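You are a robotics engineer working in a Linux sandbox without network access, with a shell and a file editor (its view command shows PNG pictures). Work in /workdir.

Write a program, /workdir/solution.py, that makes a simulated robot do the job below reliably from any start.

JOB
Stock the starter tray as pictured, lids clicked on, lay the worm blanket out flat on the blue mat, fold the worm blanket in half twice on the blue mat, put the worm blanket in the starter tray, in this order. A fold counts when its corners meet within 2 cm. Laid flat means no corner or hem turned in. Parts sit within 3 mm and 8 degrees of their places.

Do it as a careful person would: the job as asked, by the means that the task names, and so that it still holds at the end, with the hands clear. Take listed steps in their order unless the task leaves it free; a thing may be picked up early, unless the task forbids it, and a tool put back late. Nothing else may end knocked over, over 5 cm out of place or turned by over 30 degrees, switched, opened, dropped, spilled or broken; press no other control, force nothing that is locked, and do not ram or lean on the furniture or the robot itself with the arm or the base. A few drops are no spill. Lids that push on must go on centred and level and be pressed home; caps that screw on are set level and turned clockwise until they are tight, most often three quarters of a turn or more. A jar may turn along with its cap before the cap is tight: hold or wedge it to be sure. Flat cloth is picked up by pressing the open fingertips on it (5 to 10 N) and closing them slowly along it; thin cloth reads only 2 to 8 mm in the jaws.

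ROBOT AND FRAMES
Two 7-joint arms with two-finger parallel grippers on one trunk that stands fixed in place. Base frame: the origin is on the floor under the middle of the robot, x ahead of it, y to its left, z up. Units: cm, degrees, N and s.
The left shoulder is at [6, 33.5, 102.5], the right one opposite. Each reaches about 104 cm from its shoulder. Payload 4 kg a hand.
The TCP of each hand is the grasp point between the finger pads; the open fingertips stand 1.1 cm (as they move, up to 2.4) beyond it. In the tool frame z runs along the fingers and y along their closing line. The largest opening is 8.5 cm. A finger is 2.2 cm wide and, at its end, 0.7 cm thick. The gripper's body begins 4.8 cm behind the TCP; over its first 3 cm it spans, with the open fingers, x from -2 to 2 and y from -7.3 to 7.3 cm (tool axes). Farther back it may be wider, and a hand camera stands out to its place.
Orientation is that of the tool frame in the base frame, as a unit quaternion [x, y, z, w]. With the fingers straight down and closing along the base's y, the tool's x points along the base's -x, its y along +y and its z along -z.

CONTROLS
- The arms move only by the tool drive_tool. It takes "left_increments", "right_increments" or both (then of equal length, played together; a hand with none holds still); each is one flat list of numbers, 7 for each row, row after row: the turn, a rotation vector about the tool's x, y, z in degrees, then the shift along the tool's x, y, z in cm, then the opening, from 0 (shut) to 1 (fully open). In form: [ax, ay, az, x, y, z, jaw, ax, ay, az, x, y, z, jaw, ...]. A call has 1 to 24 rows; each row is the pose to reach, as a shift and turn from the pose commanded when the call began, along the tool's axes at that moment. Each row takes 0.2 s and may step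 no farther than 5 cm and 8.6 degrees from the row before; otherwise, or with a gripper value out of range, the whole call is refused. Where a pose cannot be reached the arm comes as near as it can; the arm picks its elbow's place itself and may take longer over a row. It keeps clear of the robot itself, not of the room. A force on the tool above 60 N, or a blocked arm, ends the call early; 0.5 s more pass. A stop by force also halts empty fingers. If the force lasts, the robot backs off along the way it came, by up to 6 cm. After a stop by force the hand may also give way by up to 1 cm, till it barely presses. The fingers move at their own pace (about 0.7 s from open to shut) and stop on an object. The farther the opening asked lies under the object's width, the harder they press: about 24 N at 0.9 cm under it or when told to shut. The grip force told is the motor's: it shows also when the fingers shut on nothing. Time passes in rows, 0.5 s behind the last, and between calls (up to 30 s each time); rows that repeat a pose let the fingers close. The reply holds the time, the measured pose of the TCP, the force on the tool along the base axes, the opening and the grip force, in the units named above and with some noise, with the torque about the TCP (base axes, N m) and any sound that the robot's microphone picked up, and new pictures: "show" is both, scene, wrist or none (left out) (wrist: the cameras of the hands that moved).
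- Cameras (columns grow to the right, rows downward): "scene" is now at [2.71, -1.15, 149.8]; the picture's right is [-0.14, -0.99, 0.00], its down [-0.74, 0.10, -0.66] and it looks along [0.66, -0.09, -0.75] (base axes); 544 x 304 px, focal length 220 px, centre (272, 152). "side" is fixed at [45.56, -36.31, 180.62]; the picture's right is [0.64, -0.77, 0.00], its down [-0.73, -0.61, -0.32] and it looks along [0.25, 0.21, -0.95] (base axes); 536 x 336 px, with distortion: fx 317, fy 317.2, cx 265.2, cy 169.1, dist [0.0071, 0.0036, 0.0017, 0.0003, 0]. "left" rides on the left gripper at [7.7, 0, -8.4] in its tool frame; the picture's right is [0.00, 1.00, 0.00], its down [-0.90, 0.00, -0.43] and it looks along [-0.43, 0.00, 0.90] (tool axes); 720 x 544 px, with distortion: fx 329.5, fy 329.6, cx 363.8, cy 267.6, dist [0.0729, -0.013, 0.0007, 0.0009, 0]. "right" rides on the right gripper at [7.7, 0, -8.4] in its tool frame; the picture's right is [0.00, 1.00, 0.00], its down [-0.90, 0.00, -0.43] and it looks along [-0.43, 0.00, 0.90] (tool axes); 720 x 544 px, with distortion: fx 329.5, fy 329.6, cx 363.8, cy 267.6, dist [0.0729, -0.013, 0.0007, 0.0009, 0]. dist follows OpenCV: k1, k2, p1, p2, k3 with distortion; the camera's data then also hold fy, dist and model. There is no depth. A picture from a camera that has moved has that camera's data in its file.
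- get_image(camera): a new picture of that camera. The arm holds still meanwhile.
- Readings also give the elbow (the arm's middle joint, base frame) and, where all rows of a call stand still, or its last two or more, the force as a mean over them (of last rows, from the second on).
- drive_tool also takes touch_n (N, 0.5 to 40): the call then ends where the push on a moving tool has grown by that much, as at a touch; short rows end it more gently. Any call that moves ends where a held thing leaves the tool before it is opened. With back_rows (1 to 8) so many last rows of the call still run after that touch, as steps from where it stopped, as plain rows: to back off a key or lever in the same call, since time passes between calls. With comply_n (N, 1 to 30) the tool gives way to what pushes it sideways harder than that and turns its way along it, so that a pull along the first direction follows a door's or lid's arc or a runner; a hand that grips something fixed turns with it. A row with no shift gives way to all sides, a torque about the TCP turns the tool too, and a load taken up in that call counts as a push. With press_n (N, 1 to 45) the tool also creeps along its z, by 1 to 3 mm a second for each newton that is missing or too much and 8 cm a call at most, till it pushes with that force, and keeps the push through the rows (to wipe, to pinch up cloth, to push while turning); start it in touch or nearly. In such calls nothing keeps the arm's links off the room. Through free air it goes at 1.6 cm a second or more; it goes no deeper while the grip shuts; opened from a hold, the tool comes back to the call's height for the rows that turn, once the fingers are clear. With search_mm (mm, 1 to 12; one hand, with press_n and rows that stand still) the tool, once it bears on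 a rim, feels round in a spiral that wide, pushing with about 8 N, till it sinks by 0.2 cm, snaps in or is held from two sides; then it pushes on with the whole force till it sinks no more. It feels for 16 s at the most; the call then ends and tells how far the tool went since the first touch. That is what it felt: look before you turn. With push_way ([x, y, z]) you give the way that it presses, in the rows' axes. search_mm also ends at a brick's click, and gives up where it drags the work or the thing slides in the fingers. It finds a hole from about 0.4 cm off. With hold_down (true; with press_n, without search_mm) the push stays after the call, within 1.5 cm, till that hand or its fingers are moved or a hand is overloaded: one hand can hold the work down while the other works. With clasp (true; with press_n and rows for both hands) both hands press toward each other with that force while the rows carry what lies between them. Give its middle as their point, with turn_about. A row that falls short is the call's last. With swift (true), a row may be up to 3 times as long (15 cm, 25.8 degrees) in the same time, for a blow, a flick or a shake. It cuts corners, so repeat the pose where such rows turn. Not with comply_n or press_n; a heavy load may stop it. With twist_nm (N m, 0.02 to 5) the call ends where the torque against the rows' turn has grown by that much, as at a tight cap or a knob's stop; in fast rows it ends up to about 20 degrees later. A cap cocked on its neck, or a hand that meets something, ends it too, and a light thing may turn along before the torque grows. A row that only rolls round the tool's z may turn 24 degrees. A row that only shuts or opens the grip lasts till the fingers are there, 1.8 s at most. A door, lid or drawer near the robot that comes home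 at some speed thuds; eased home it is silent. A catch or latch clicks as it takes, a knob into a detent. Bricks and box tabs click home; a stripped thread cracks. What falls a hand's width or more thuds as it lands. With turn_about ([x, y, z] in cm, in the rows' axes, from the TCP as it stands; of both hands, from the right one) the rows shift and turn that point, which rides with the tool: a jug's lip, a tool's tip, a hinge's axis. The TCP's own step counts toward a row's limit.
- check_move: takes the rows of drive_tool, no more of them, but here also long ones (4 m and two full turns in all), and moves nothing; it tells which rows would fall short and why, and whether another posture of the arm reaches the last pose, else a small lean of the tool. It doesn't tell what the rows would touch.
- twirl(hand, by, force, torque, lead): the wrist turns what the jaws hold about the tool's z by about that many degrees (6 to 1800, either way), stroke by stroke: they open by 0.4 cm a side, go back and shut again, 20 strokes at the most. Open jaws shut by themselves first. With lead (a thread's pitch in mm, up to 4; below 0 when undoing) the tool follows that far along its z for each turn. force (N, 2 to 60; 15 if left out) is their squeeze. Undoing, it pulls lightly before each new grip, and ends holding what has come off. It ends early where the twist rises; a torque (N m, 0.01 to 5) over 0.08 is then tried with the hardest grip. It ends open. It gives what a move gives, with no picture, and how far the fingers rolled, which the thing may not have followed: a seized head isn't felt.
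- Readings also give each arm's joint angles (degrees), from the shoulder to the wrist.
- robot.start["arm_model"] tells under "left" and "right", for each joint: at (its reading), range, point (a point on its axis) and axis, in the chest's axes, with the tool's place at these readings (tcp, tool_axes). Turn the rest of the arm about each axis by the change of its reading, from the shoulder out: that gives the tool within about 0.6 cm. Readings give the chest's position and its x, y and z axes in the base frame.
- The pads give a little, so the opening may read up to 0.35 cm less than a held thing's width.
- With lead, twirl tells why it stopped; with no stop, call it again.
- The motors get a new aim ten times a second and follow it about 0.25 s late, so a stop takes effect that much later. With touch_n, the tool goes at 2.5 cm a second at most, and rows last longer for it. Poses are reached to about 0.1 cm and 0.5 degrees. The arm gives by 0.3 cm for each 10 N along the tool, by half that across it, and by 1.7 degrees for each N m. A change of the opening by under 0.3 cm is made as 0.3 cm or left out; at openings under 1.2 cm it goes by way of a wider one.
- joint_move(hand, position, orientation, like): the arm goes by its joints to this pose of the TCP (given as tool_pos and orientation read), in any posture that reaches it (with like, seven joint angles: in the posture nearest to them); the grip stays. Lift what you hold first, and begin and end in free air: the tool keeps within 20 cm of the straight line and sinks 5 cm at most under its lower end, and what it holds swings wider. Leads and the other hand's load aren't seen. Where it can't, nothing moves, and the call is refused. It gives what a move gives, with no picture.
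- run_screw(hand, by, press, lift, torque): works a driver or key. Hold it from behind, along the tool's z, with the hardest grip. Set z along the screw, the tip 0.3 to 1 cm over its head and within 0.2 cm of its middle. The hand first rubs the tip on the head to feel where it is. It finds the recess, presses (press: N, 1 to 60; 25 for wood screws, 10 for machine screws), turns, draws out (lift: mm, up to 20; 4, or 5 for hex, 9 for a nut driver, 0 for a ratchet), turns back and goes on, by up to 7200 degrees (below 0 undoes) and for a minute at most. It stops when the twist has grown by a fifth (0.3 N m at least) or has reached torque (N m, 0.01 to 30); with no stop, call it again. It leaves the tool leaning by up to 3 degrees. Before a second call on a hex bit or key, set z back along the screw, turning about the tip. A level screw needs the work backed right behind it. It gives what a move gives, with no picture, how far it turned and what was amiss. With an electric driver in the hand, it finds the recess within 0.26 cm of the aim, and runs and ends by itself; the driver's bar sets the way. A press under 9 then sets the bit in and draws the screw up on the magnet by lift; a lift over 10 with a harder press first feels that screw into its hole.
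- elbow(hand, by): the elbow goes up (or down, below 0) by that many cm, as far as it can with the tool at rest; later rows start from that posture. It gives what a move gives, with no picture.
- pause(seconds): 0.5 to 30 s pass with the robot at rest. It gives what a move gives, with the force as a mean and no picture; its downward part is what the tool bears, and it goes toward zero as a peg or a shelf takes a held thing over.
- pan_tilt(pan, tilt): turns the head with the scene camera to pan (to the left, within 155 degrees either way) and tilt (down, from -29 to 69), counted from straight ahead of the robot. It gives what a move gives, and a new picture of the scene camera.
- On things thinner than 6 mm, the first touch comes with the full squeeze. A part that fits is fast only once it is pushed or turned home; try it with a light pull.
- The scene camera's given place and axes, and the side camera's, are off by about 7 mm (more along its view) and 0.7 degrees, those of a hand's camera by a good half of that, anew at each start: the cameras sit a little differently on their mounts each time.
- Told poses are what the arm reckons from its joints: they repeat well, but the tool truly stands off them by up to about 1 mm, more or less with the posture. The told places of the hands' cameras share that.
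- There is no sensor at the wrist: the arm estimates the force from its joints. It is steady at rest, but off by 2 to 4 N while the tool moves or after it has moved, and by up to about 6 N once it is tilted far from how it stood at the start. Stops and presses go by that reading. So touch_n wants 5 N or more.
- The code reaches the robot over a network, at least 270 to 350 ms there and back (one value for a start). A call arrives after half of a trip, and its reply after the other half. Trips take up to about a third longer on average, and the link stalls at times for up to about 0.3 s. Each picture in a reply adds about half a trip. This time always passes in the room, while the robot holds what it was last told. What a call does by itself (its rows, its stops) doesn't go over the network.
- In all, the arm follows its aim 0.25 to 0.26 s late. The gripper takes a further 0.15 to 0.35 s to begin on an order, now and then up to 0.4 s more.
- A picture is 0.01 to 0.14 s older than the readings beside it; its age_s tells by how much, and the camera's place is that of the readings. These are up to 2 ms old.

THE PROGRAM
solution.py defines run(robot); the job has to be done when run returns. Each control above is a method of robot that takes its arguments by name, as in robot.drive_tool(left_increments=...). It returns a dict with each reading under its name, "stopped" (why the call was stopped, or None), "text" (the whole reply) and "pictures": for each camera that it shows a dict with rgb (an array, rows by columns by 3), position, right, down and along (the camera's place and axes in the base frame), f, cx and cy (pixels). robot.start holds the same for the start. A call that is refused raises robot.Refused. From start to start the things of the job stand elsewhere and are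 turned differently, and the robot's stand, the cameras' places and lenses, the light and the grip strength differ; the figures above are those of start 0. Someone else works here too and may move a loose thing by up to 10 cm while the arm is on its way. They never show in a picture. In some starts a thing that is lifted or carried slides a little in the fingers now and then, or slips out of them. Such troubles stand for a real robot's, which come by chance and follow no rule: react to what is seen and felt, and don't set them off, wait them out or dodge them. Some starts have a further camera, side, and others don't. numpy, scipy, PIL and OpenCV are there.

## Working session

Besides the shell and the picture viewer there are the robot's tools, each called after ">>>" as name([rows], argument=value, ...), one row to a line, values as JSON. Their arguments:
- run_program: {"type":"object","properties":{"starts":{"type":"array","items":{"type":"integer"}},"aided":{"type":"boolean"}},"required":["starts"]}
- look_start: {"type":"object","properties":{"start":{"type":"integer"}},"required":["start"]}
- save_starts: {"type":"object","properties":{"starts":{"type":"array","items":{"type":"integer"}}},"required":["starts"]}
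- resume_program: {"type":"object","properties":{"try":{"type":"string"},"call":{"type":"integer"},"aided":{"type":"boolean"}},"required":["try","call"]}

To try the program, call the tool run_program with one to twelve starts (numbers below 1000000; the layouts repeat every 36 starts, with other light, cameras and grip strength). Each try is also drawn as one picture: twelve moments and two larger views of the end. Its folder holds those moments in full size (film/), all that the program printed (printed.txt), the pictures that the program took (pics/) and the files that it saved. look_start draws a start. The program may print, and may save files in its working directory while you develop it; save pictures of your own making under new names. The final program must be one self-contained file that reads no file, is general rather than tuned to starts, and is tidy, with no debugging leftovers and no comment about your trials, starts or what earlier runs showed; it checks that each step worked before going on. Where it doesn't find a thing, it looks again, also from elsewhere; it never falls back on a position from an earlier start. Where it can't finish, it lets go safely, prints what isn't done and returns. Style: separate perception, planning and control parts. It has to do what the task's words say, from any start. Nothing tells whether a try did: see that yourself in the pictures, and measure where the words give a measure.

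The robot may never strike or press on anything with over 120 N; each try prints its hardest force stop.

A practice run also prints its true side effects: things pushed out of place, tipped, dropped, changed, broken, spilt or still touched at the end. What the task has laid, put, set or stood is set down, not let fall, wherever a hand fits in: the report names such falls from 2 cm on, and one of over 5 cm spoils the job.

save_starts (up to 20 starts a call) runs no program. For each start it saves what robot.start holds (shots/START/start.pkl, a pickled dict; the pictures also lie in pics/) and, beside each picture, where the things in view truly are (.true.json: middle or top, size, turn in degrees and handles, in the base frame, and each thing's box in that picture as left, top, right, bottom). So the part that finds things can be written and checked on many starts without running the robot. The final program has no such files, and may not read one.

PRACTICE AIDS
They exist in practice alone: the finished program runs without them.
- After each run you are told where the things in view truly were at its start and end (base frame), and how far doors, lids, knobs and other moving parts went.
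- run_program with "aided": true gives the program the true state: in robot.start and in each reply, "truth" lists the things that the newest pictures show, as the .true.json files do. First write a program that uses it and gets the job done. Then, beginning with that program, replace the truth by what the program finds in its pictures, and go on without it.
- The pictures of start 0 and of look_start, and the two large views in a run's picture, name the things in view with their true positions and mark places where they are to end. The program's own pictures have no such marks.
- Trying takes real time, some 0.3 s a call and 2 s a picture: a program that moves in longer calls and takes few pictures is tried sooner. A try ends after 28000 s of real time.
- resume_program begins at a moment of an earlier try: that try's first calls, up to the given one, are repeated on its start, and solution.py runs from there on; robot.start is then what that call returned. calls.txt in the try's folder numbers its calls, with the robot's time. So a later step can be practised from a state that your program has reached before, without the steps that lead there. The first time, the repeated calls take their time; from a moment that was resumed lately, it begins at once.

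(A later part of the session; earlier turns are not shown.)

```bash
cd /workdir; cat tools/offs.py; python tools/offs.py 030 36,37,38,39,40,41,42,43,44,45,46,47 | cut -c1-260; python tools/offs.py 031 48,49,50,51,52,53,54,55,56,57,58,59 | cut -c1-260; ls runs/030_start36 | head -20
```

```text
# true corner offsets relative to the top corner, after fold 1 / fold 2 / pack
import sys,re,numpy as np
np.set_printoptions(precision=1,suppress=True,linewidth=200,sign='+',floatmode='fixed')
run=sys.argv[1]
for s in sys.argv[2].split(','):
    ev=None; out=[]; order=None; last=None; held=[]
    for l in open(f'/workdir/runs/{run}_start{s}/log.txt'):
        if l.startswith('@ STROKE') and 'dres' in l: ev='dress'
        if l.startswith('@ held'): held+=re.findall(r'([lr])\[[^]]*7[45]\.\d?\s*\] w([\d.]+)',l)
        if l.startswith('@ breadth'): held.append(('b',l.split()[2]))
        if l.startswith('@ laid') and order is not None: ev='laid'
        if l.startswith('@ FOLD_ACROSS') and last is not None:
            c=last; m=c.mean(0); order=[int(np.argmax((c-m)[:,:2]@d)) for d in((1,1),(1,-1),(-1,-1),(-1,1))]; held=[]
            print(s,'flat',seen)
        if l.startswith('@ OPEN_UP'): order=None; ev=None
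        if l.startswith('TRUE survey') and '[[' in l:
            last=np.array(eval(re.search(r'\[\[.*?\]\]',l).group(0))); op=float(re.search(r'open ([\d.]+)',l).group(1))
        if l.startswith('@ SEEN'):
            seen=re.sub(r' true.*','',l[7:].strip())
            if ev and order is not None:
                c=last[order]   # FL FR NR NL
                if op>0.4: d=f"far {c[1]-c[0]} near {c[2]-c[3]}"; e=max(np.linalg.norm((c[1]-c[0])[:2]),np.linalg.norm((c[2]-c[3])[:2]))
                else:
                    d=' '.join(f'{n}{q[:2]-c[:,:2].mean(0)}z{q[2]-74.3:.1f}' for n,q in zip(('FL','FR','NR','NL'),c)); e=np.linalg.norm(c[:,None,:2]-c[:,:2],axis=-1).max()
                print('   ',ev,op,'%.1f'%e,d,'|',''.join(a+b+' ' for a,b in held),re.search(r'len \[.*?\]',seen).group(0) if 'len' in seen else '', re.search(r'mis \[.*?\]',seen).group(0) if 'mis' in seen else ''); held=[]
            ev=None
36 flat t961 cover 1.000 len [27.0, 37.2, 27.2, 37.3] skew 0.6 gap [0.2, 0.1, 0.1, 0.0, 0.1, 0.1, 0.1, 0.1] mis [0.4, 18.8, 18.8] at [68.8, 8.3] -0
    laid 0.51 0.2 far [+0.2 -0.1 -0.8] near [-0.1 -0.1 -0.1] | l0.2 r0.2  len [27.4, 18.6, 27.6, 18.7] mis [18.6, 0.4, 13.7]
    laid 0.25 1.7 FL[+0.3 -0.4]z0.8 FR[-0.6 +0.6]z0.6 NR[+0.8 -0.4]z0.0 NL[-0.6 +0.2]z0.1 | l0.31 b25.7 l0.31 r0.2  len [14.2, 18.5, 13.4, 18.8] mis [18.7, 13.9, 1.0]
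    dress 0.26 1.8 FL[+0.9 +0.0]z0.6 FR[-0.8 +0.5]z0.3 NR[+0.6 -0.6]z0.0 NL[-0.8 -0.1]z0.0 |  len [13.7, 18.4, 13.8, 18.9] mis [18.8, 13.6, 0.6]
    laid 0.26 1.6 FL[+0.7 -0.8]z0.8 FR[-0.4 +0.1]z0.6 NR[-0.0 +0.6]z0.4 NL[-0.1 +0.2]z0.2 | l0.28 r0.31  len [15.8, 20.4, 15.9, 17.8] mis [19.4, 11.5, 3.2]
37 flat t800 cover 0.987 len [26.7, 37.1, 27.1, 37.1] skew 0.9 gap [0.2, 0.5, 0.1, 0.3, 0.2, 0.2, 0.2, 0.1] mis [0.6, 18.6, 18.6] at [69.0, 11.3] 3
    laid 0.51 1.1 far [+1.0 -0.4 -0.4] near [-0.5 +0.2 -1.5] | l0.24 r0.24  len [28.1, 18.7, 27.7, 18.4] mis [18.8, 0.8, 14.2]
    dress 0.5 1.2 far [+0.3 -0.3 -0.2] near [-1.2 -0.2 -1.4] |  len [27.5, 18.6, 27.7, 18.7] mis [18.6, 0.8, 13.8]
    laid 0.26 1.9 FL[-0.4 -0.4]z1.0 FR[+1.0 +0.2]z0.9 NR[+0.3 +0.2]z0.1 NL[-0.9 +0.1]z0.0 | l0.24 b25.5 l0.24 r0.2  len [14.6, 18.5, 14.3, 18.6] mis [18.7, 13.0, 1.5]
    dress 0.26 2.8 FL[+0.2 -0.3]z0.7 FR[+1.4 +0.3]z0.5 NR[-0.1 +0.1]z0.0 NL[-1.4 -0.0]z0.0 |  len [14.7, 18.7, 13.9, 18.6] mis [18.6, 13.4, 1.1]
    laid 0.27 3.1 FL[-0.9 +0.4]z2.0 FR[+1.4 +0.3]z1.5 NR[+1.1 -0.1]z0.9 NL[-1.6 -0.5]z0.2 | l0.37 r0.51  len [16.4, 18.3, 16.0, 18.7] mis [18.9, 11.3, 2.5]
    dress 0.27 2.7 FL[-1.2 -0.0]z1.8 FR[+1.3 -0.0]z1.6 NR[+1.2 +0.1]z0.9 NL[-1.4 -0.0]z0.2 |  len [14.9, 18.4, 14.9, 18.3] mis [18.9, 12.4, 1.2]
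    dress 0.27 3.5 FL[-0.2 +0.0]z1.1 FR[+1.5 -0.4]z0.7 NR[+0.5 +0.1]z0.2 NL[-1.9 +0.3]z0.2 |  len [17.0, 18.7, 14.9, 18.3] mis [18.9, 12.4, 3.1]
    dress 0.28 4.6 FL[+0.5 -0.1]z1.2 FR[+2.0 -0.4]z0.9 NR[+0.0 +0.1]z0.2 NL[-2.5 +0.3]z0.2 |  len [18.6, 18.9, 16.4, 18.1] mis [19.1, 10.9, 4.7]
38 flat t889 cover 0.991 len [26.8, 37.8, 27.4, 36.7] skew 0.9 gap [0.7, 0.5, 0.7, 0.7, 0.5, 0.2, 0.1, 0.7] mis [0.7, 19.3, 19.3] at [69.3, 9.8] 0
    laid 0.52 3.4 far [+1.5 -0.1 +0.2] near [+1.7 +2.9 -1.3] | l0.24 r0.36  len [29.3, 19.7, 27.8, 18.3] mis [18.9, 2.1, 15.4]
    dress 0.5 1.8 far [+1.5 -0.1 +0.4] near [+1.6 +0.8 -1.1] |  len [28.9, 18.9, 27.8, 17.6] mis [19.6, 1.6, 15.0]
    dress 0.5 0.3 far [-0.2 +0.1 -0.4] near [-0.2 -0.2 -1.2] |  len [27.5, 18.6, 27.6, 18.8] mis [18.6, 0.3, 13.7]
    dress 0.5 2.3 far [+0.8 +0.3 +0.2] near [-2.2 -0.6 -1.1] | l0.24 b28.0  len [27.1, 18.5, 27.7, 18.6] mis [18.7, 0.5, 13.8]
    dress 0.5 2.3 far [+0.3 +0.3 -0.2] near [-2.2 -0.6 -1.1] |  len [27.1, 18.4, 27.6, 18.6] mis [18.8, 0.5, 13.7]
    dress 0.5 1.8 far [+0.3 +0.3 -0.2] near [-1.7 -0.5 -1.2] |  len [27.3, 18.5, 27.6, 18.6] mis [18.7, 0.6, 13.7]
    laid 0.26 2.5 FL[-0.7 -0.2]z1.0 FR[-0.3 +0.9]z1.1 NR[+1.7 -0.7]z1.0 NL[-0.6 +0.1]z0.0 | l0.27 b24.7 l0.24 r0.27  len [15.4, 18.4, 13.9, 19.0] mis [18.8, 13.4, 1.8]
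    dress 0.26 3.0 FL[+1.2 -0.1]z0.9 FR[-0.1 +0.8]z0.6 NR[+0.7 -0.5]z0.5 NL[-1.8 -0.2]z0.0 |  len [14.0, 18.5, 14.1, 19.0] mis [18.7, 13.3, 1.0]
    laid 0.26 1.4 FL[+0.1 -0.1]z1.9 FR[+0.5 +0.4]z1.4 NR[+0.1 +0.0]z0.6 NL[-0.7 -0.4]z0.2 | l0.48 r0.51  len [16.9, 18.7, 16.6, 19.0] mis [18.5, 10.7, 3.2]
    dress 0.26 1.7 FL[-0.1 -0.6]z2.3 FR[+0.3 -0.1]z2.2 NR[+0.1 -0.4]z1.6 NL[-0.4 +1.1]z0.2 |  len [13.7, 18.3, 14.7, 19.0] mis [18.9, 13.6, 0.8]
39 flat t979 cover 0.994 len [26.9, 37.4, 27.3, 36.9] skew 0.9 gap [0.2, 0.0, 1.1, 0.0, 0.1, 0.1, 0.5, 0.1] mis [1.2, 18.9, 18.9] at [68.9, 8.7] -1
    laid 0.51 2.6 far [+1.8 -0.5 -0.7] near [+2.6 -0.2 -0.3] | l0.29 r0.4  len [28.6, 18.6, 27.5, 18.6] mis [18.6, 1.6, 14.7]
    dress 0.51 2.6 far [+1.7 -0.5 -0.7] near [+2.4 -0.9 -0.4] |  len [28.4, 18.5, 27.4, 18.4] mis [18.8, 1.1, 14.5]
    dress 0.5 2.1 far [+0.5 -0.4 -0.5] near [+1.7 -1.2 -0.6] |  len [27.8, 18.4, 27.4, 18.7] mis [18.8, 0.5, 13.9]
    laid 0.27 2.3 FL[-0.0 -0.8]z1.3 FR[+0.7 -0.6]z1.1 NR[+0.4 +0.3]z0.0 NL[-1.0 +1.1]z0.0 | l0.32 b24.4 l0.32 r0.23  len [14.6, 19.2, 13.6, 19.9] mis [18.0, 13.7, 1.8]
    dress 0.26 2.3 FL[+0.2 -0.1]z1.2 FR[+0.7 -0.8]z0.6 NR[+0.3 +0.3]z0.0 NL[-1.1 +0.6]z0.0 |  len [14.5, 19.1, 13.6, 19.5] mis [18.1, 13.7, 1.0]
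    laid 0.24 6.9 FL[-1.3 +2.6]z2.1 FR[+2.3 -3.3]z0.7 NR[+1.0 -1.2]z0.2 NL[-1.9 +1.9]z0.2 | l0.2 r0.36  len [18.5, 19.7, 17.7, 17.6] mis [19.6, 9.6, 6.5]
40 flat t1242 cover 0.980 len [26.9, 37.3, 26.4, 37.0] skew 0.9 gap [0.0, 0.6, 0.0, 0.1, 0.2, 0.5, 0.2, 0.2] mis [0.8, 18.8, 18.8] at [69.7, 10.4] 6
    laid 0.49 1.5 far [+0.2 -0.8 -1.6] near [-0.4 +1.4 -1.6] | l0.23 r0.19  len [27.2, 18.5, 27.3, 18.4] mis [18.8, 0.5, 13.4]
    dress 0.49 2.2 far [+1.1 -1.9 -0.7] near [+0.3 +1.1 -1.8] |  len [27.9, 18.4, 27.5, 18.4] mis [18.8, 1.1, 14.0]
    dress 0.48 1.6 far [-0.1 -1.6 +0.0] near [-0.9 +0.2 -1.9] |  len [27.1, 18.3, 27.3, 18.7] mis [18.9, 1.3, 13.4]
    dress 0.51 4.4 far [+1.7 -4.1 -0.1] near [-1.4 +2.0 -2.6] |  len [28.2, 18.9, 27.4, 19.9] mis [18.3, 1.9, 14.3]
    dress 0.5 5.5 far [+2.6 -4.9 +0.0] near [+1.2 -3.1 -1.7] |  len [30.3, 21.7, 27.9, 15.5] mis [21.7, 3.2, 16.4]
    dress 0.53 4.5 far [-0.2 -4.5 +0.0] near [-1.0 -3.5 -1.5] |  len [27.4, 20.7, 27.3, 19.4] mis [17.8, 2.2, 13.5]
    dress 0.52 4.7 far [+1.0 -4.6 -0.1] near [+0.1 -1.4 -1.3] |  len [28.2, 19.2, 27.2, 20.0] mis [18.0, 1.5, 14.3]
    dress 0.51 2.4 far [-0.1 -2.4 +0.0] near [-0.8 -1.3 -1.5] |  len [27.4, 19.5, 27.2, 18.9] mis [18.3, 1.1, 13.5]
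41 flat t959 cover 0.998 len [27.3, 37.3, 27.4, 37.3] skew 0.1 gap [1.1, 0.1, 0.2, 0.9, 0.5, 0.1, 1.0, 0.9] mis [1.2, 18.8, 18.8] at [68.6, 9.1] -0
    laid 0.5 1.6 far [+0.8 -1.4 -0.5] near [-0.3 +0.7 -1.5] | l0.23 r0.23  len [27.1, 18.6, 27.6, 18.7] mis [18.6, 0.5, 13.7]
    dress 0.49 1.5 far [+0.8 -1.3 -0.4] near [-0.4 -0.9 -1.2] |  len [27.2, 18.6, 27.5, 18.2] mis [19.0, 0.6, 13.6]
    dress 0.5 1.6 far [+0.8 -1.3 -0.5] near [-0.6 -1.5 -0.9] |  len [27.2, 18.9, 27.5, 17.8] mis [19.4, 0.7, 13.6]
    dress 0.5 2.1 far [+0.8 -1.3 -0.5] near [-0.8 -1.9 -0.7] |  len [27.3, 19.0, 27.3, 17.7] mis [19.5, 0.8, 13.4]
    laid 0.26 3.4 FL[+0.2 -0.8]z0.8 FR[+0.8 -0.4]z0.5 NR[+0.9 -0.3]z0.3 NL[-1.9 +1.6]z0.0 | l0.23 b25.2 l0.23 r0.59  len [13.9, 17.8, 13.3, 20.9] mis [19.4, 14.0, 2.4]
    dress 0.25 3.6 FL[-1.1 +0.8]z0.7 FR[+0.7 +0.8]z0.2 NR[+1.5 -1.8]z0.1 NL[-1.2 +0.1]z0.0 |  len [14.2, 18.8, 13.5, 17.9] mis [19.3, 13.8, 1.2]
    laid 0.25 5.4 FL[+0.1 +2.7]z0.2 FR[+0.2 -2.3]z0.4 NR[-0.2 -2.7]z0.2 NL[-0.1 +2.3]z0.3 | l0.2 r0.43  len [15.4, 19.4, 16.4, 19.0] mis [18.2, 11.9, 3.3]
    dress 0.26 4.8 FL[+0.1 +1.5]z1.0 FR[+0.2 -2.0]z0.5 NR[-0.2 -2.2]z0.2 NL[-0.2 +2.6]z0.4 |  len [14.9, 17.9, 17.8, 21.7] mis [19.3, 12.4, 3.9]
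    dress 0.26 4.8 FL[+0.2 +1.5]z1.0 FR[+0.2 -2.0]z0.5 NR[-0.2 -2.2]z0.2 NL[-0.2 +2.6]z0.4 |  len [14.8, 17.9, 17.9, 21.8] mis [19.3, 12.5, 4.0]
    dress 0.26 4.8 FL[+0.2 +1.5]z1.0 FR[+0.3 -2.0]z0.5 NR[-0.2 -2.2]z0.2 NL[-0.2 +2.6]z0.4 |  len [18.4, 18.0, 14.6, 21.0] mis [19.2, 12.7, 4.5]
42 flat t544 cover 1.008 len [27.4, 37.3, 27.1, 37.6] skew 0.1 gap [0.0, 0.0, 0.3, 0.1, 0.1, 0.1, 0.1, 0.1] mis [0.4, 19.1, 19.1] at [69.7, 9.0] -0
    laid 0.5 1.1 far [+0.9 -0.6 -0.7] near [+0.6 -0.1 -0.9] | l0.22 r0.22  len [28.1, 18.7, 27.5, 18.7] mis [18.5, 0.8, 14.2]
    laid 0.25 1.3 FL[+0.1 -0.5]z1.3 FR[+0.6 +0.5]z0.7 NR[-0.1 +0.2]z0.0 NL[-0.5 -0.2]z0.0 | l0.29 b25.1 l0.29 r0.25  len [13.7, 18.4, 14.0, 18.9] mis [18.8, 13.6, 0.4]
    laid 0.27 0.9 FL[+0.1 -0.4]z1.9 FR[+0.2 +0.3]z0.5 NR[+0.1 +0.0]z0.2 NL[-0.6 +0.1]z0.2 | l0.47 r0.29  len [16.1, 18.8, 16.3, 18.4] mis [18.8, 11.2, 2.7]
    dress 0.27 1.9 FL[-0.4 -1.1]z1.7 FR[+0.5 -0.1]z1.0 NR[+0.2 +0.5]z0.2 NL[-0.5 +0.8]z0.2 |  len [15.9, 18.1, 14.8, 19.3] mis [19.1, 12.5, 2.5]
    dress 0.27 1.8 FL[-1.0 -0.7]z1.5 FR[+0.8 -0.2]z1.1 NR[+0.5 +0.3]z0.2 NL[-0.2 +0.5]z0.2 |  len [13.9, 18.3, 14.4, 18.9] mis [18.9, 13.4, 0.9]
    dress 0.27 1.5 FL[-0.5 -0.5]z1.4 FR[+0.8 -0.2]z0.8 NR[+0.1 +0.2]z0.2 NL[-0.6 +0.4]z0.2 |  len [14.1, 18.5, 14.5, 18.9] mis [18.7, 13.2, 1.0]
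43 flat t1096 cover 0.999 len [27.1, 37.5, 27.3, 37.0] skew 0.7 gap [0.5, 0.0, 0.2, 0.1, 0.1, 0.1, 0.3, 0.1] mis [0.4, 19.0, 19.0] at [68.5, 8.9] -1
    laid 0.52 2.8 far [-1.1 +2.6 +0.6] near [-2.2 -1.1 -0.2] | l0.16 r0.2  len [28.9, 18.6, 27.5, 19.2] mis [18.6, 1.6, 15.0]
    dress 0.51 2.2 far [-1.3 +0.5 +0.3] near [-1.6 -1.5 +0.0] |  len [28.7, 18.7, 27.7, 18.2] mis [19.0, 1.6, 14.8]
    dress 0.5 1.3 far [-0.3 +0.1 +0.0] near [-0.5 -1.2 -0.2] |  len [27.8, 19.0, 27.5, 18.1] mis [19.1, 1.1, 13.9]
    laid 0.26 1.7 FL[+0.5 -0.6]z0.6 FR[+0.5 +0.5]z0.8 NR[+0.2 -0.2]z0.0 NL[-1.0 +0.2]z0.0 | l0.24 b25.1 l0.24 r0.6  len [14.0, 19.2, 13.2, 18.4] mis [18.8, 14.1, 1.0]
    laid 0.26 1.6 FL[-0.2 -0.9]z1.0 FR[-0.1 -0.3]z1.0 NR[+0.4 +0.6]z0.3 NL[-0.0 +0.5]z0.2 | l0.55 r0.32  len [16.2, 19.5, 15.4, 18.2] mis [19.0, 11.9, 2.9]
44 flat t624 cover 1.006 len [27.3, 37.3, 27.3, 37.3] skew 0.0 gap [0.2, 0.1, 0.1, 0.0, 0.1, 0.1, 0.1, 0.1] mis [0.2, 18.8, 18.8] at [68.8, 9.1] -2
    laid 0.5 0.4 far [+0.2 +0.4 -0.9] near [+0.3 +0.0 -1.6] | l0.65 r0.19  len [27.7, 18.7, 27.7, 18.6] mis [18.6, 0.4, 13.8]
    laid 0.26 3.8 FL[+0.0 +0.2]z0.5 FR[-1.8 +1.6]z0.0 NR[+0.8 -1.2]z1.2 NL[+0.9 -0.5]z0.0 | l0.17 b24.9 l0.17 r0.19  len [14.3, 17.6, 13.8, 20.8] mis [19.6, 13.5, 2.4]
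    dress 0.26 3.8 FL[+0.0 +0.2]z0.5 FR[-1.8 +1.6]z0.0 NR[+0.8 -1.2]z1.3 NL[+0.9 -0.5]z0.0 |  len [14.3, 17.6, 13.8, 20.8] mis [19.6, 13.5, 2.4]
    dress 0.25 1.8 FL[+0.2 -0.0]z1.0 FR[-0.8 +0.7]z0.2 NR[+0.4 -0.7]z1.0 NL[+0.2 +0.1]z0.0 |  len [12.9, 18.5, 14.2, 18.9] mis [18.7, 14.4, 1.1]
    laid 0.26 1.9 FL[-0.7 +0.7]z1.0 FR[-0.5 +0.8]z0.2 NR[+0.5 -0.8]z1.5 NL[+0.7 -0.6]z0.2 | l0.36 r0.29  len [16.3, 17.9, 16.2, 19.8] mis [19.3, 11.1, 2.9]
    dress 0.27 2.2 FL[-1.1 +0.4]z1.2 FR[-0.5 +0.8]z0.3 NR[+0.8 -0.8]z1.4 NL[+0.8 -0.3]z0.2 |  len [15.4, 17.8, 15.5, 19.5] mis [19.4, 11.9, 1.9]
    dress 0.26 2.1 FL[-0.5 +0.4]z1.0 FR[-0.6 +0.8]z0.2 NR[+0.6 -0.9]z1.0 NL[+0.4 -0.3]z0.2 |  len [15.9, 18.0, 15.4, 19.5] mis [19.2, 11.9, 2.4]
    dress 0.26 2.1 FL[-0.5 +0.6]z1.1 FR[-0.6 +0.7]z0.2 NR[+0.7 -1.0]z0.9 NL[+0.4 -0.4]z0.2 |  len [16.0, 18.2, 15.4, 19.4] mis [19.0, 11.9, 2.6]
44 flat t1435 cover 1.009 len [27.3, 37.3, 27.5, 37.2] skew 0.2 gap [0.0, 0.1, 0.1, 0.0, 0.2, 0.1, 0.2, 0.1] mis [0.4, 18.8, 18.8] at [69.8, 9.6] 0
    laid 0.5 1.1 far [+1.0 -0.5 -0.7] near [+0.5 -0.1 -0.9] | l0.24 r0.24  len [27.9, 18.6, 27.6, 18.6] mis [18.6, 0.6, 14.0]
45 flat t468 cover 1.007 len [27.4, 37.1, 27.4, 37.2] skew 0.3 gap [0.0, 0.3, 0.1, 0.0, 0.1, 0.2, 0.1, 0.1] mis [0.2, 18.7, 18.7] at [69.6, 9.9] -1
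    laid 0.5 0.4 far [-0.2 -0.1 -0.5] near [-0.4 -0.1 -0.1] | l0.24 r0.24  len [27.8, 18.7, 27.5, 18.7] mis [18.5, 0.5, 13.9]
    dress 0.53 3.0 far [-0.4 -1.8 -0.3] near [-0.6 -2.9 +0.0] |  len [27.9, 20.0, 27.6, 18.9] mis [18.3, 1.5, 14.0]
    dress 0.51 1.7 far [+0.8 -1.5 -0.4] near [+0.5 -0.3 +0.0] |  len [27.8, 18.5, 27.6, 18.9] mis [18.7, 0.6, 13.9]
    laid 0.24 1.5 FL[-0.0 +0.6]z0.7 FR[+0.8 -0.3]z0.1 NR[+0.0 -0.1]z0.2 NL[-0.8 -0.3]z0.0 | l0.24 b24.9 l0.24 r0.2  len [13.5, 17.8, 13.8, 19.0] mis [19.4, 13.8, 1.1]
    laid 0.25 1.6 FL[-0.5 +0.6]z0.9 FR[+0.7 -0.2]z0.3 NR[+0.6 +0.1]z0.2 NL[-0.9 -0.5]z0.2 | l0.36 r0.48  len [15.0, 17.8, 15.6, 18.6] mis [19.4, 12.3, 2.2]
    dress 0.25 1.7 FL[-0.7 +0.5]z1.0 FR[+0.8 -0.2]z0.4 NR[+0.7 +0.2]z0.2 NL[-0.8 -0.4]z0.2 |  len [15.1, 17.8, 15.0, 18.6] mis [19.4, 12.3, 1.8]
45 flat t1130 cover 1.004 len [27.1, 37.5, 27.6, 36.9] skew 0.2 gap [0.0, 0.0, 0.2, 1.2, 0.1, 0.1, 0.3, 0.6] mis [1.0, 19.0, 19.0] at [68.8, 10.0] 1
    laid 0.51 1.0 far [-0.2 -1.0 +0.0] near [-0.2 -0.4 -0.8] | l0.24 r0.24  len [27.2, 18.8, 27.8, 18.7] mis [18.5, 0.5, 13.9]
    laid 0.26 1.7 FL[+0.1 +0.9]z0.9 FR[+0.3 +0.5]z1.1 NR[+0.3 -0.7]z0.1 NL[-0.6 -0.6]z0.0 | l0.28 b25.2 l0.28 r0.2  len [13.6, 17.7, 14.4, 20.4] mis [19.5, 13.7, 1.9]
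    dress 0.28 3.4 FL[+0.2 +1.9]z0.5 FR[+0.5 +1.1]z0.8 NR[+0.1 -1.5]z0.0 NL[-0.8 -1.4]z0.0 |  len [13.7, 17.4, 16.6, 23.3] mis [19.8, 13.6, 4.8]
45 flat t1632 cover 1.010 len [27.4, 37.3, 27.4, 37.3] skew 0.0 gap [0.1, 0.0, 0.0, 0.6, 0.1, 0.1, 0.1, 0.1] mis [0.5, 18.8, 18.8] at [68.9, 9.6] 1
    laid 0.51 1.3 far [-0.8 -1.0 -0.5] near [-0.3 -0.2 -1.0] | l0.24 r0.24  len [27.3, 18.8, 27.6, 18.7] mis [18.5, 0.3, 13.7]
46 flat t869 cover 1.002 len [27.2, 36.5, 27.4, 37.8] skew 1.0 gap [0.1, 0.2, 0.0, 0.5, 0.1, 0.1, 0.2, 0.1] mis [0.7, 19.3, 19.3] at [69.9, 9.9] 1
    laid 0.5 1.1 far [-0.5 -0.1 +0.0] near [-0.4 -1.0 -0.2] | l0.2 r0.31  len [27.9, 18.7, 27.6, 18.5] mis [18.7, 1.0, 14.0]
    laid 0.26 1.5 FL[-0.3 +0.0]z0.9 FR[+0.7 +0.0]z0.8 NR[+0.2 +0.5]z0.0 NL[-0.7 -0.5]z0.1 | l0.28 b24.8 l0.28 r0.2  len [15.2, 18.1, 13.8, 19.2] mis [19.1, 13.5, 1.4]
    dress 0.25 2.1 FL[+0.4 +0.1]z0.5 FR[+0.9 +0.0]z0.4 NR[-0.1 +0.5]z0.0 NL[-1.1 -0.6]z0.0 |  len [14.1, 18.4, 13.5, 19.0] mis [18.8, 13.8, 0.6]
    laid 0.26 1.5 FL[+0.2 +0.0]z0.9 FR[+0.5 +0.1]z0.8 NR[+0.1 +0.2]z0.2 NL[-0.9 -0.4]z0.2 | l0.39 r0.36  len [16.2, 18.5, 15.9, 18.6] mis [18.7, 11.4, 2.6]
    dress 0.26 1.4 FL[-0.7 +0.5]z1.1 FR[+0.6 +0.0]z1.0 NR[+0.6 +0.0]z0.2 NL[-0.4 -0.6]z0.2 |  len [14.2, 18.4, 15.9, 18.6] mis [18.8, 13.1, 2.0]
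    dress 0.26 1.4 FL[-0.8 +0.5]z1.1 FR[+0.6 +0.0]z1.0 NR[+0.6 +0.0]z0.2 NL[-0.3 -0.6]z0.2 |  len [14.2, 18.5, 16.0, 18.6] mis [18.7, 13.1, 2.1]
    dress 0.25 1.4 FL[-0.1 +0.4]z0.8 FR[+0.6 +0.0]z0.9 NR[+0.2 +0.1]z0.2 NL[-0.7 -0.6]z0.2 |  len [15.6, 18.5, 15.8, 18.5] mis [18.7, 11.7, 2.0]
48 flat t485 cover 0.997 len [27.2, 36.2, 27.4, 37.7] skew 1.0 gap [0.6, 1.2] mis [1.0, 19.2, 19.2] at [69.9, 9.9] -0
    laid 0.51 0.5 far [+0.1 -0.2 -0.1] near [-0.5 -0.2 -0.1] | l0.24 r0.24  len [27.5, 18.6, 27.7, 18.8] mis [18.6, 0.4, 13.8]
    laid 0.27 4.2 FL[-0.7 +0.8]z0.6 FR[-1.0 +1.4]z0.0 NR[+2.0 -1.5]z0.1 NL[-0.2 -0.6]z0.4 | l0.24 b25.2 l0.24 r0.4  len [15.2, 18.0, 13.8, 20.6] mis [19.2, 13.5, 3.5]
48 flat t869 cover 0.999 len [27.1, 37.0, 27.3, 37.4] skew 0.3 gap [0.7, 0.5] mis [0.6, 18.9, 18.9] at [70.0, 9.1] -1
    laid 0.5 0.8 far [+0.6 +0.5 -0.2] near [-0.2 +0.0 -0.2] | l0.29 r0.29  len [27.6, 18.4, 27.8, 18.6] mis [18.8, 0.5, 13.9]
    laid 0.34 12.7 FL[-1.0 +4.6]z0.1 FR[+6.2 -4.6]z0.0 NR[-4.0 -5.8]z0.0 NL[-1.3 +5.7]z0.4 | l0.24 b26.7 l0.24 r0.4  len [22.8, 19.0, 17.0, 24.3] mis [18.2, 10.3, 9.7]
49 flat t455 cover 0.992 len [27.1, 37.5, 27.1, 36.7] skew 0.8 gap [0.3, 0.6] mis [0.5, 19.0, 19.0] at [68.6, 10.4] -1
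    laid 0.51 1.0 far [+0.8 -0.6 +0.1] near [+0.3 -0.3 -0.1] | l0.19 r0.19  len [27.5, 18.8, 27.6, 18.5] mis [18.7, 0.9, 13.7]
    laid 0.25 1.1 FL[-0.1 -0.4]z0.8 FR[+0.4 +0.5]z0.5 NR[+0.2 -0.1]z0.1 NL[-0.6 +0.0]z0.0 | l0.31 b24.9 r0.68  len [13.5, 18.4, 13.7, 18.6] mis [18.8, 13.8, 0.4]
    laid 0.26 1.6 FL[-0.2 -0.5]z0.9 FR[+0.7 +0.4]z0.6 NR[+0.3 +0.1]z0.2 NL[-0.9 +0.1]z0.2 | l0.31 r0.31  len [13.3, 18.5, 13.9, 18.5] mis [18.7, 14.0, 0.6]
50 flat t389 cover 0.991 len [26.8, 37.5, 26.8, 37.2] skew 0.8 gap [0.6, 0.7] mis [0.6, 19.0, 19.0] at [70.8, 10.6] -5
    laid 0.52 1.4 far [+0.8 +1.1 -1.3] near [-0.2 -0.8 -0.5] | l0.23 r0.23  len [27.3, 18.8, 27.3, 18.6] mis [18.6, 0.5, 13.4]
    dress 0.5 2.8 far [+1.4 +1.2 -1.2] near [-2.2 -1.8 -0.4] | l0.23 b27.2  len [27.1, 18.7, 27.5, 18.5] mis [18.7, 2.1, 13.6]
    dress 0.5 3.0 far [+1.4 +1.4 -1.2] near [-2.4 -1.8 -0.4] |  len [27.4, 18.9, 27.3, 18.4] mis [18.8, 1.8, 13.5]
    dress 0.5 2.9 far [+1.3 +1.4 -1.2] near [-2.3 -1.7 -0.4] |  len [27.4, 18.9, 27.2, 18.4] mis [18.8, 1.7, 13.5]
51 flat t956 cover 1.010 len [27.2, 37.2, 27.6, 37.5] skew 0.1 gap [0.4, 0.2] mis [0.5, 19.0, 19.0] at [69.8, 9.2] 0
53 flat t355 cover 1.010 len [27.3, 37.2, 27.5, 37.4] skew 0.0 gap [0.9, 0.7] mis [0.7, 18.9, 18.9] at [69.9, 10.2] 2
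    laid 0.52 1.1 far [+0.0 -0.2 -0.6] near [-0.8 +0.8 -1.0] | l0.25 r0.25  len [27.6, 18.7, 27.7, 18.7] mis [18.5, 0.5, 13.8]
    laid 0.34 13.2 FL[-0.9 +5.6]z1.5 FR[+6.7 -3.3]z1.3 NR[-5.7 -6.7]z0.0 NL[-0.2 +4.5]z0.0 | l0.25 b26.5 l0.25 r0.25  len [22.7, 18.5, 17.3, 24.2] mis [18.7, 10.0, 9.4]
54 flat t879 cover 0.986 len [26.9, 37.6, 26.9, 37.1] skew 0.4 gap [1.8, 1.7] mis [1.3, 19.1, 19.1] at [68.9, 11.4] 3
    laid 0.5 5.7 far [-0.5 +0.8 +0.5] near [-4.7 +3.2 -1.0] | l0.24 r0.2  len [28.2, 18.8, 27.4, 18.3] mis [18.9, 0.9, 14.3]
    dress 0.5 6.0 far [-0.6 +0.8 +0.4] near [-4.8 +3.6 -0.5] |  len [28.2, 18.8, 27.1, 18.1] mis [19.1, 0.9, 14.3]
    dress 0.5 6.0 far [-0.6 +0.8 +0.5] near [-4.6 +3.9 -0.6] |  len [28.0, 18.6, 27.4, 18.1] mis [19.1, 0.9, 14.1]
    laid 0.26 4.3 FL[+0.2 +0.5]z0.4 FR[-0.5 +1.8]z0.9 NR[+1.8 +0.1]z0.2 NL[-1.6 -2.4]z0.0 | l0.27 b25.4 l0.27 r0.31  len [14.7, 17.9, 13.5, 19.6] mis [19.3, 13.8, 1.9]
55 flat t866 cover 0.998 len [27.3, 37.2, 27.3, 36.6] skew 0.3 gap [0.4, 0.7] mis [0.6, 18.7, 18.7] at [68.6, 9.2] 1
    laid 0.5 0.9 far [+0.9 -0.1 -0.9] near [-0.3 +0.6 -1.8] | l0.28 r0.24  len [27.6, 18.5, 27.5, 18.6] mis [18.7, 0.7, 13.7]
    dress 0.48 1.9 far [+1.9 -0.2 -0.2] near [-0.9 +0.4 -1.6] | l0.2 b27.6 l0.2 b27.0  len [26.6, 18.4, 27.6, 18.1] mis [19.1, 1.7, 13.7]
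    dress 0.48 1.3 far [+1.2 -0.4 -0.2] near [-0.9 +0.4 -1.6] |  len [26.6, 18.4, 27.6, 18.2] mis [19.0, 1.7, 13.7]
    dress 0.48 1.3 far [+1.2 -0.4 -0.2] near [-0.4 +0.4 -1.3] |  len [26.8, 18.4, 27.6, 18.3] mis [18.9, 1.7, 13.7]
56 flat t367 cover 1.005 len [27.3, 37.5, 27.5, 36.8] skew 0.5 gap [0.3, 0.3] mis [0.4, 19.0, 19.0] at [68.8, 8.0] 0
    laid 0.51 0.6 far [+0.6 -0.2 -1.3] near [-0.1 +0.5 -1.5] | l0.24 r0.24  len [27.8, 18.6, 27.9, 18.6] mis [18.6, 0.6, 14.0]
    laid 0.26 3.4 FL[-0.4 +0.1]z1.6 FR[+1.2 +0.2]z0.2 NR[+1.2 -0.6]z0.0 NL[-2.1 +0.2]z0.0 | l0.24 b27.3 l0.33 b24.6 l0.33 r0.24  len [15.1, 18.6, 14.5, 18.4] mis [18.8, 12.8, 1.5]
    laid 0.26 2.7 FL[-0.8 +0.1]z1.9 FR[+1.1 +0.1]z0.4 NR[+1.2 -0.1]z0.2 NL[-1.5 -0.2]z0.2 | l0.39 r0.36  len [14.5, 18.3, 14.1, 18.6] mis [18.9, 13.2, 1.3]
56 flat t1145 cover 0.992 len [27.1, 37.2, 27.2, 36.8] skew 0.1 gap [1.2, 1.2] mis [1.1, 18.7, 18.7] at [69.6, 9.2] -0
    laid 0.52 3.7 far [-3.6 +0.9 +0.9] near [-1.9 -0.5 -0.2] | l0.27 r0.24  len [29.0, 18.4, 27.6, 19.3] mis [18.8, 2.6, 15.1]
    dress 0.53 5.8 far [-4.4 +1.0 +1.0] near [-4.8 -3.2 -0.1] |  len [31.7, 19.7, 27.8, 17.7] mis [19.5, 4.4, 17.8]
57 flat t580 cover 0.991 len [26.8, 37.5, 27.3, 36.6] skew 0.7 gap [0.8, 1.2] mis [0.6, 19.0, 19.0] at [68.7, 8.5] -1
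    laid 0.5 1.0 far [+0.7 -0.7 -1.0] near [+0.4 -0.2 -0.5] | l0.21 r0.23  len [27.9, 18.9, 27.7, 18.6] mis [18.6, 0.6, 14.0]
    dress 0.5 2.5 far [+1.7 -1.1 -0.9] near [-2.0 -1.5 -0.7] | l0.21 b28.1  len [27.4, 18.6, 27.6, 19.4] mis [18.6, 1.5, 13.7]
    dress 0.51 2.5 far [+0.2 +0.4 -0.9] near [-2.0 -1.5 -0.7] |  len [27.5, 19.0, 27.3, 18.5] mis [18.7, 1.5, 13.6]
    dress 0.51 1.9 far [+0.2 +0.4 -0.9] near [-1.3 -1.4 -0.6] |  len [27.5, 19.0, 27.4, 18.5] mis [18.7, 1.1, 13.6]
    laid 0.26 4.1 FL[-0.2 -0.1]z1.4 FR[-0.4 +0.6]z0.0 NR[+2.2 -1.1]z1.1 NL[-1.5 +0.6]z0.0 | l0.21 b24.7 r0.32  len [15.8, 18.2, 13.6, 19.0] mis [19.0, 13.7, 2.0]
57 flat t978 cover 1.008 len [27.4, 37.1, 27.2, 37.5] skew 0.2 gap [0.3, 0.2] mis [0.4, 19.0, 19.0] at [69.8, 8.8] 0
    laid 0.52 0.3 far [+0.3 -0.1 -1.2] near [+0.2 -0.1 -0.6] | l0.21 r0.21  len [27.4, 18.8, 27.8, 18.9] mis [18.4, 0.6, 13.9]
    dress 0.51 2.6 far [-0.2 +1.1 -1.2] near [-2.2 -1.4 -0.5] | l0.21 b27.9  len [27.6, 18.9, 27.5, 18.5] mis [18.7, 1.5, 13.7]
    dress 0.51 2.3 far [-0.2 +1.1 -1.2] near [-1.7 -1.5 -0.4] |  len [27.7, 18.9, 27.5, 18.6] mis [18.6, 1.6, 13.8]
    dress 0.51 1.9 far [-0.2 +1.0 -1.2] near [-1.1 -1.5 -0.2] |  len [27.7, 18.9, 27.5, 18.5] mis [18.7, 1.0, 13.8]
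58 flat t345 cover 1.007 len [27.4, 36.9, 27.3, 37.5] skew 0.6 gap [0.2, 0.3] mis [0.3, 19.0, 19.0] at [69.9, 7.3] -0
    laid 0.5 0.9 far [+0.8 +0.5 -0.9] near [+0.3 +0.6 -1.2] | l0.24 r0.24  len [28.2, 17.7, 27.3, 18.7] mis [19.5, 1.2, 14.3]
    laid 0.26 1.6 FL[-0.2 -0.6]z1.3 FR[+0.7 +0.2]z0.4 NR[+0.4 +0.2]z0.0 NL[-0.9 +0.2]z0.0 | l0.37 b25.4 l0.37 r0.37  len [14.2, 18.8, 13.4, 18.7] mis [18.5, 13.9, 0.8]
    laid 0.26 0.9 FL[-0.3 -0.4]z1.5 FR[+0.4 +0.1]z0.5 NR[+0.2 +0.3]z0.3 NL[-0.4 +0.1]z0.2 | l0.31 r0.41  len [13.8, 18.6, 13.3, 18.6] mis [18.6, 14.0, 2.1]
59 flat t243 cover 0.987 len [27.0, 37.5, 27.0, 36.6] skew 1.2 gap [0.6, 1.1] mis [0.6, 19.0, 19.0] at [68.2, 9.7] 3
    laid 0.51 0.4 far [+0.0 -0.4 +0.0] near [+0.1 -0.1 -0.1] | l0.19 r0.19  len [27.4, 18.7, 27.5, 18.6] mis [18.6, 0.3, 13.6]
    laid 0.25 3.3 FL[+0.4 +1.2]z0.0 FR[+0.6 +0.7]z0.0 NR[+0.4 -0.4]z0.0 NL[-1.4 -1.6]z0.1 | l0.41 b25.4 r0.19  len [13.8, 17.0, 14.9, 20.5] mis [20.2, 13.5, 2.2]
59 flat t576 cover 0.996 len [27.1, 36.7, 27.4, 37.3] skew 0.1 gap [0.7, 0.6] mis [0.6, 18.8, 18.8] at [68.3, 10.5] 0
    laid 0.5 1.6 far [-0.7 -1.4 +0.9] near [+0.2 -0.1 -0.1] | l0.19 r0.19  len [27.5, 18.8, 27.7, 18.6] mis [18.6, 0.8, 13.8]
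    dress 0.49 4.0 far [+3.1 -2.6 +0.7] near [-0.4 +0.5 -0.2] | l0.24 b27.7  len [27.4, 18.7, 27.6, 18.7] mis [18.5, 2.8, 13.7]
    dress 0.49 4.0 far [+3.1 -2.6 +0.7] near [-0.4 +0.5 -0.2] |  len [27.5, 18.7, 27.6, 18.8] mis [18.5, 2.8, 13.7]
    dress 0.49 4.0 far [+3.1 -2.6 +0.7] near [-0.4 +0.5 -0.2] |  len [27.3, 18.6, 27.6, 18.7] mis [18.6, 2.7, 13.7]
    dress 0.49 4.0 far [+3.1 -2.6 +0.7] near [-0.4 +0.5 -0.2] |  len [26.9, 18.6, 27.9, 18.8] mis [18.6, 2.7, 14.0]
    dress 0.49 4.0 far [+3.1 -2.6 +0.7] near [-0.4 +0.5 -0.2] |  len [27.3, 18.7, 27.7, 18.8] mis [18.5, 2.8, 13.8]
calls.txt
film
film.png
log.txt
meta004.pkl
meta006.pkl
meta008.pkl
meta010.pkl
meta012.pkl
meta014.pkl
meta016.pkl
meta020.pkl
meta023.pkl
meta029.pkl
meta031.pkl
meta033.pkl
meta037.pkl
meta040.pkl
meta046.pkl
meta048.pkl
```

```bash
cd /workdir; ls runs/030_start36 | grep -v meta; ls runs | head -5; ls -d runs/030*  | head -3; ls; ls old* bak* 2>/dev/null; git log 2>/dev/null | head -3; grep -n "FOLD_AGAIN" -A32 runs/030_start42/log.txt | cut -c1-250 | sed -n 1,50p
```

```text
calls.txt
film
film.png
log.txt
pics
printed.txt
solution.py
003_start0
004_start0
005_start0
005_start1
005_start2
runs/030_start36
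runs/030_start37
runs/030_start38
dev
exp
old
pics
runs
shots
solution.py
src
start0
tools
v
old:
src_023
src_024
src_029
364:@ FOLD_AGAIN t589 call 277
365-278 t591/1411 rest:1184<survey<dress  r[ 51.99 -22.03 103.96] F[-1 -1  1] w8.53 g0   
366-279 t594/1415 survey:1537<dress<fold_again  l[ 62.97  10.87 109.02] F[ 0  0 -3] w8.53 g0   
367-280 PIC survey:1537<dress<fold_again left
368-TRUE survey [[55.4, 14.5, 75.6], [56.0, 14.4, 74.7], [83.6, 13.9, 74.3], [82.7, 14.5, 75.0]] open 0.5 top 75.7 dist [1.1, 27.6, 1.3, 27.3, 28.2, 26.7]
369-@ SEEN t594 cover 0.514 len [28.1, 18.7, 27.5, 18.7] skew 0.0 gap [0.6, 0.3, 0.0, 0.0, 0.2, 0.0, 0.1, 0.1] mis [18.5, 0.8, 14.2] at [69.1, 5.3] -1
370-@ setback 0.5 (34/2.2)
371-@ setback 0.0 (10/2.3)
372-@ setback 0.0 (9/2.1)
373-@ setback 0.0 (12/2.9)
374-@ gap 0.53 [ 0.6 -0. ]
375-@ aim l edge [69.2 14.7] in -91 d-0.65 yaw -91 op3.8
376-281 t600/1424 aim:1555<take_both_hems<fold_again  l[69.29 13.88 80.79] F[ 0 -1 -3] w3.82 g0   
377-282 PIC aim:1562<take_both_hems<fold_again left
378-@ edge [69.22 14.66] -> [69.23 15.46]
379-283 t603/1431 touch_down:1572<take_both_hems<fold_again {'touch_n': 10} l[69.18 14.59 77.27] F[2 0 0] w3.82 g0   
380-284 t606/1440 touch_down:1574<take_both_hems<fold_again {'press_n': 9} l[69.27 14.58 76.89] F[-2  0  9] w3.85 g1    | B [[55.5, 14.6, 75.7], [56.0, 14.4, 74.7], [83.6, 13.9, 74.3], [82.7, 14.5, 75.0]] open 0.5 top 75.7
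381-285 t608/1448 take_both_hems:1851<fold_again<work {'press_n': 7} l[69.36 13.15 76.87] F[0 5 9] w3.85 g1    | B [[56.0, 14.6, 75.6], [56.1, 14.4, 74.9], [83.6, 13.9, 74.3], [82.4, 14.4, 74.8]] open 0.5 top 75.9
382-286 PIC take_both_hems:1852<fold_again<work left
383-@ edge [69.22 14.46] -> [69.22 14.94]
384-287 t610/1459 take_both_hems:1855<fold_again<work {'press_n': 7} l[69.32 12.44 76.88] F[1 4 5] w3.85 g0    | B [[56.3, 14.5, 75.7], [56.2, 14.3, 75.0], [83.6, 13.9, 74.3], [82.1, 14.4, 74.8]] open 0.5 top 76.2
385-288 t612/1472 take_both_hems:1857<fold_again<work {'press_n': 9} l[69.4  13.78 76.85] F[-1  1 10] w3.89 g2    | B [[56.4, 14.5, 75.7], [56.2, 14.3, 75.1], [83.6, 13.9, 74.3], [82.1, 14.4, 74.7]] open 0.5 top 76.2
386-@ close [69.2 15.5]
387-289 t616/1491 close_on:1579<take_both_hems<fold_again {'press_n': 9} l[69.33 13.66 77.  ] F[-3 -1  9] w0.29 g37    | B [[57.3, 15.2, 75.6], [57.6, 14.9, 74.8], [81.8, 14.7, 74.3], [80.5, 15.1, 74.8]] open 0.48 top 76.8
388-290 t618/1498 close_on:1580<take_both_hems<fold_again  l[69.19 13.76 77.05] F[-1  0  1] w0.29 g37    | B [[57.3, 15.2, 75.6], [57.6, 14.9, 74.8], [81.7, 14.8, 74.3], [80.4, 15.2, 74.8]] open 0.48 top 76.9
389-   SHORT left 0.9 [-16.1, 77.7, -65.7, 58.7, 44.6, 63.4, 61.0]
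390-@ held l[69.2 13.8 74.4] w0.29 r[ 51.6 -22.  101.4] w8.53
391-TRUE pinched [[57.3, 15.2, 75.6], [57.6, 14.9, 74.8], [81.7, 14.8, 74.3], [80.4, 15.2, 74.8]] open 0.48 top 76.9 dist [0.9, 24.1, 1.4, 23.1, 24.4, 22.8]
392-291 t619/1504 take_both_hems:1860<fold_again<work  l[69.2  13.77 78.38] F[-1  0 -2] w0.29 g36    | B [[57.4, 15.2, 75.7], [57.6, 14.9, 74.8], [81.4, 14.9, 74.3], [80.2, 15.4, 74.8]] open 0.47 top 77.7
393-292 PIC take_both_hems:1861<fold_again<work left | B [[57.4, 15.2, 75.6], [57.6, 14.9, 74.8], [81.4, 14.9, 74.3], [80.2, 15.4, 74.8]] open 0.47 top 77.6
394-@ breadth 25.1
395-@ aim r edge [69.  -4.1] in 89 d1.3 yaw 89 op3.8
396-293 t623/1529 aim:1555<take<fold_again  r[69.   -2.83 80.74] F[ 0  0 -1] w3.74 g0   
```

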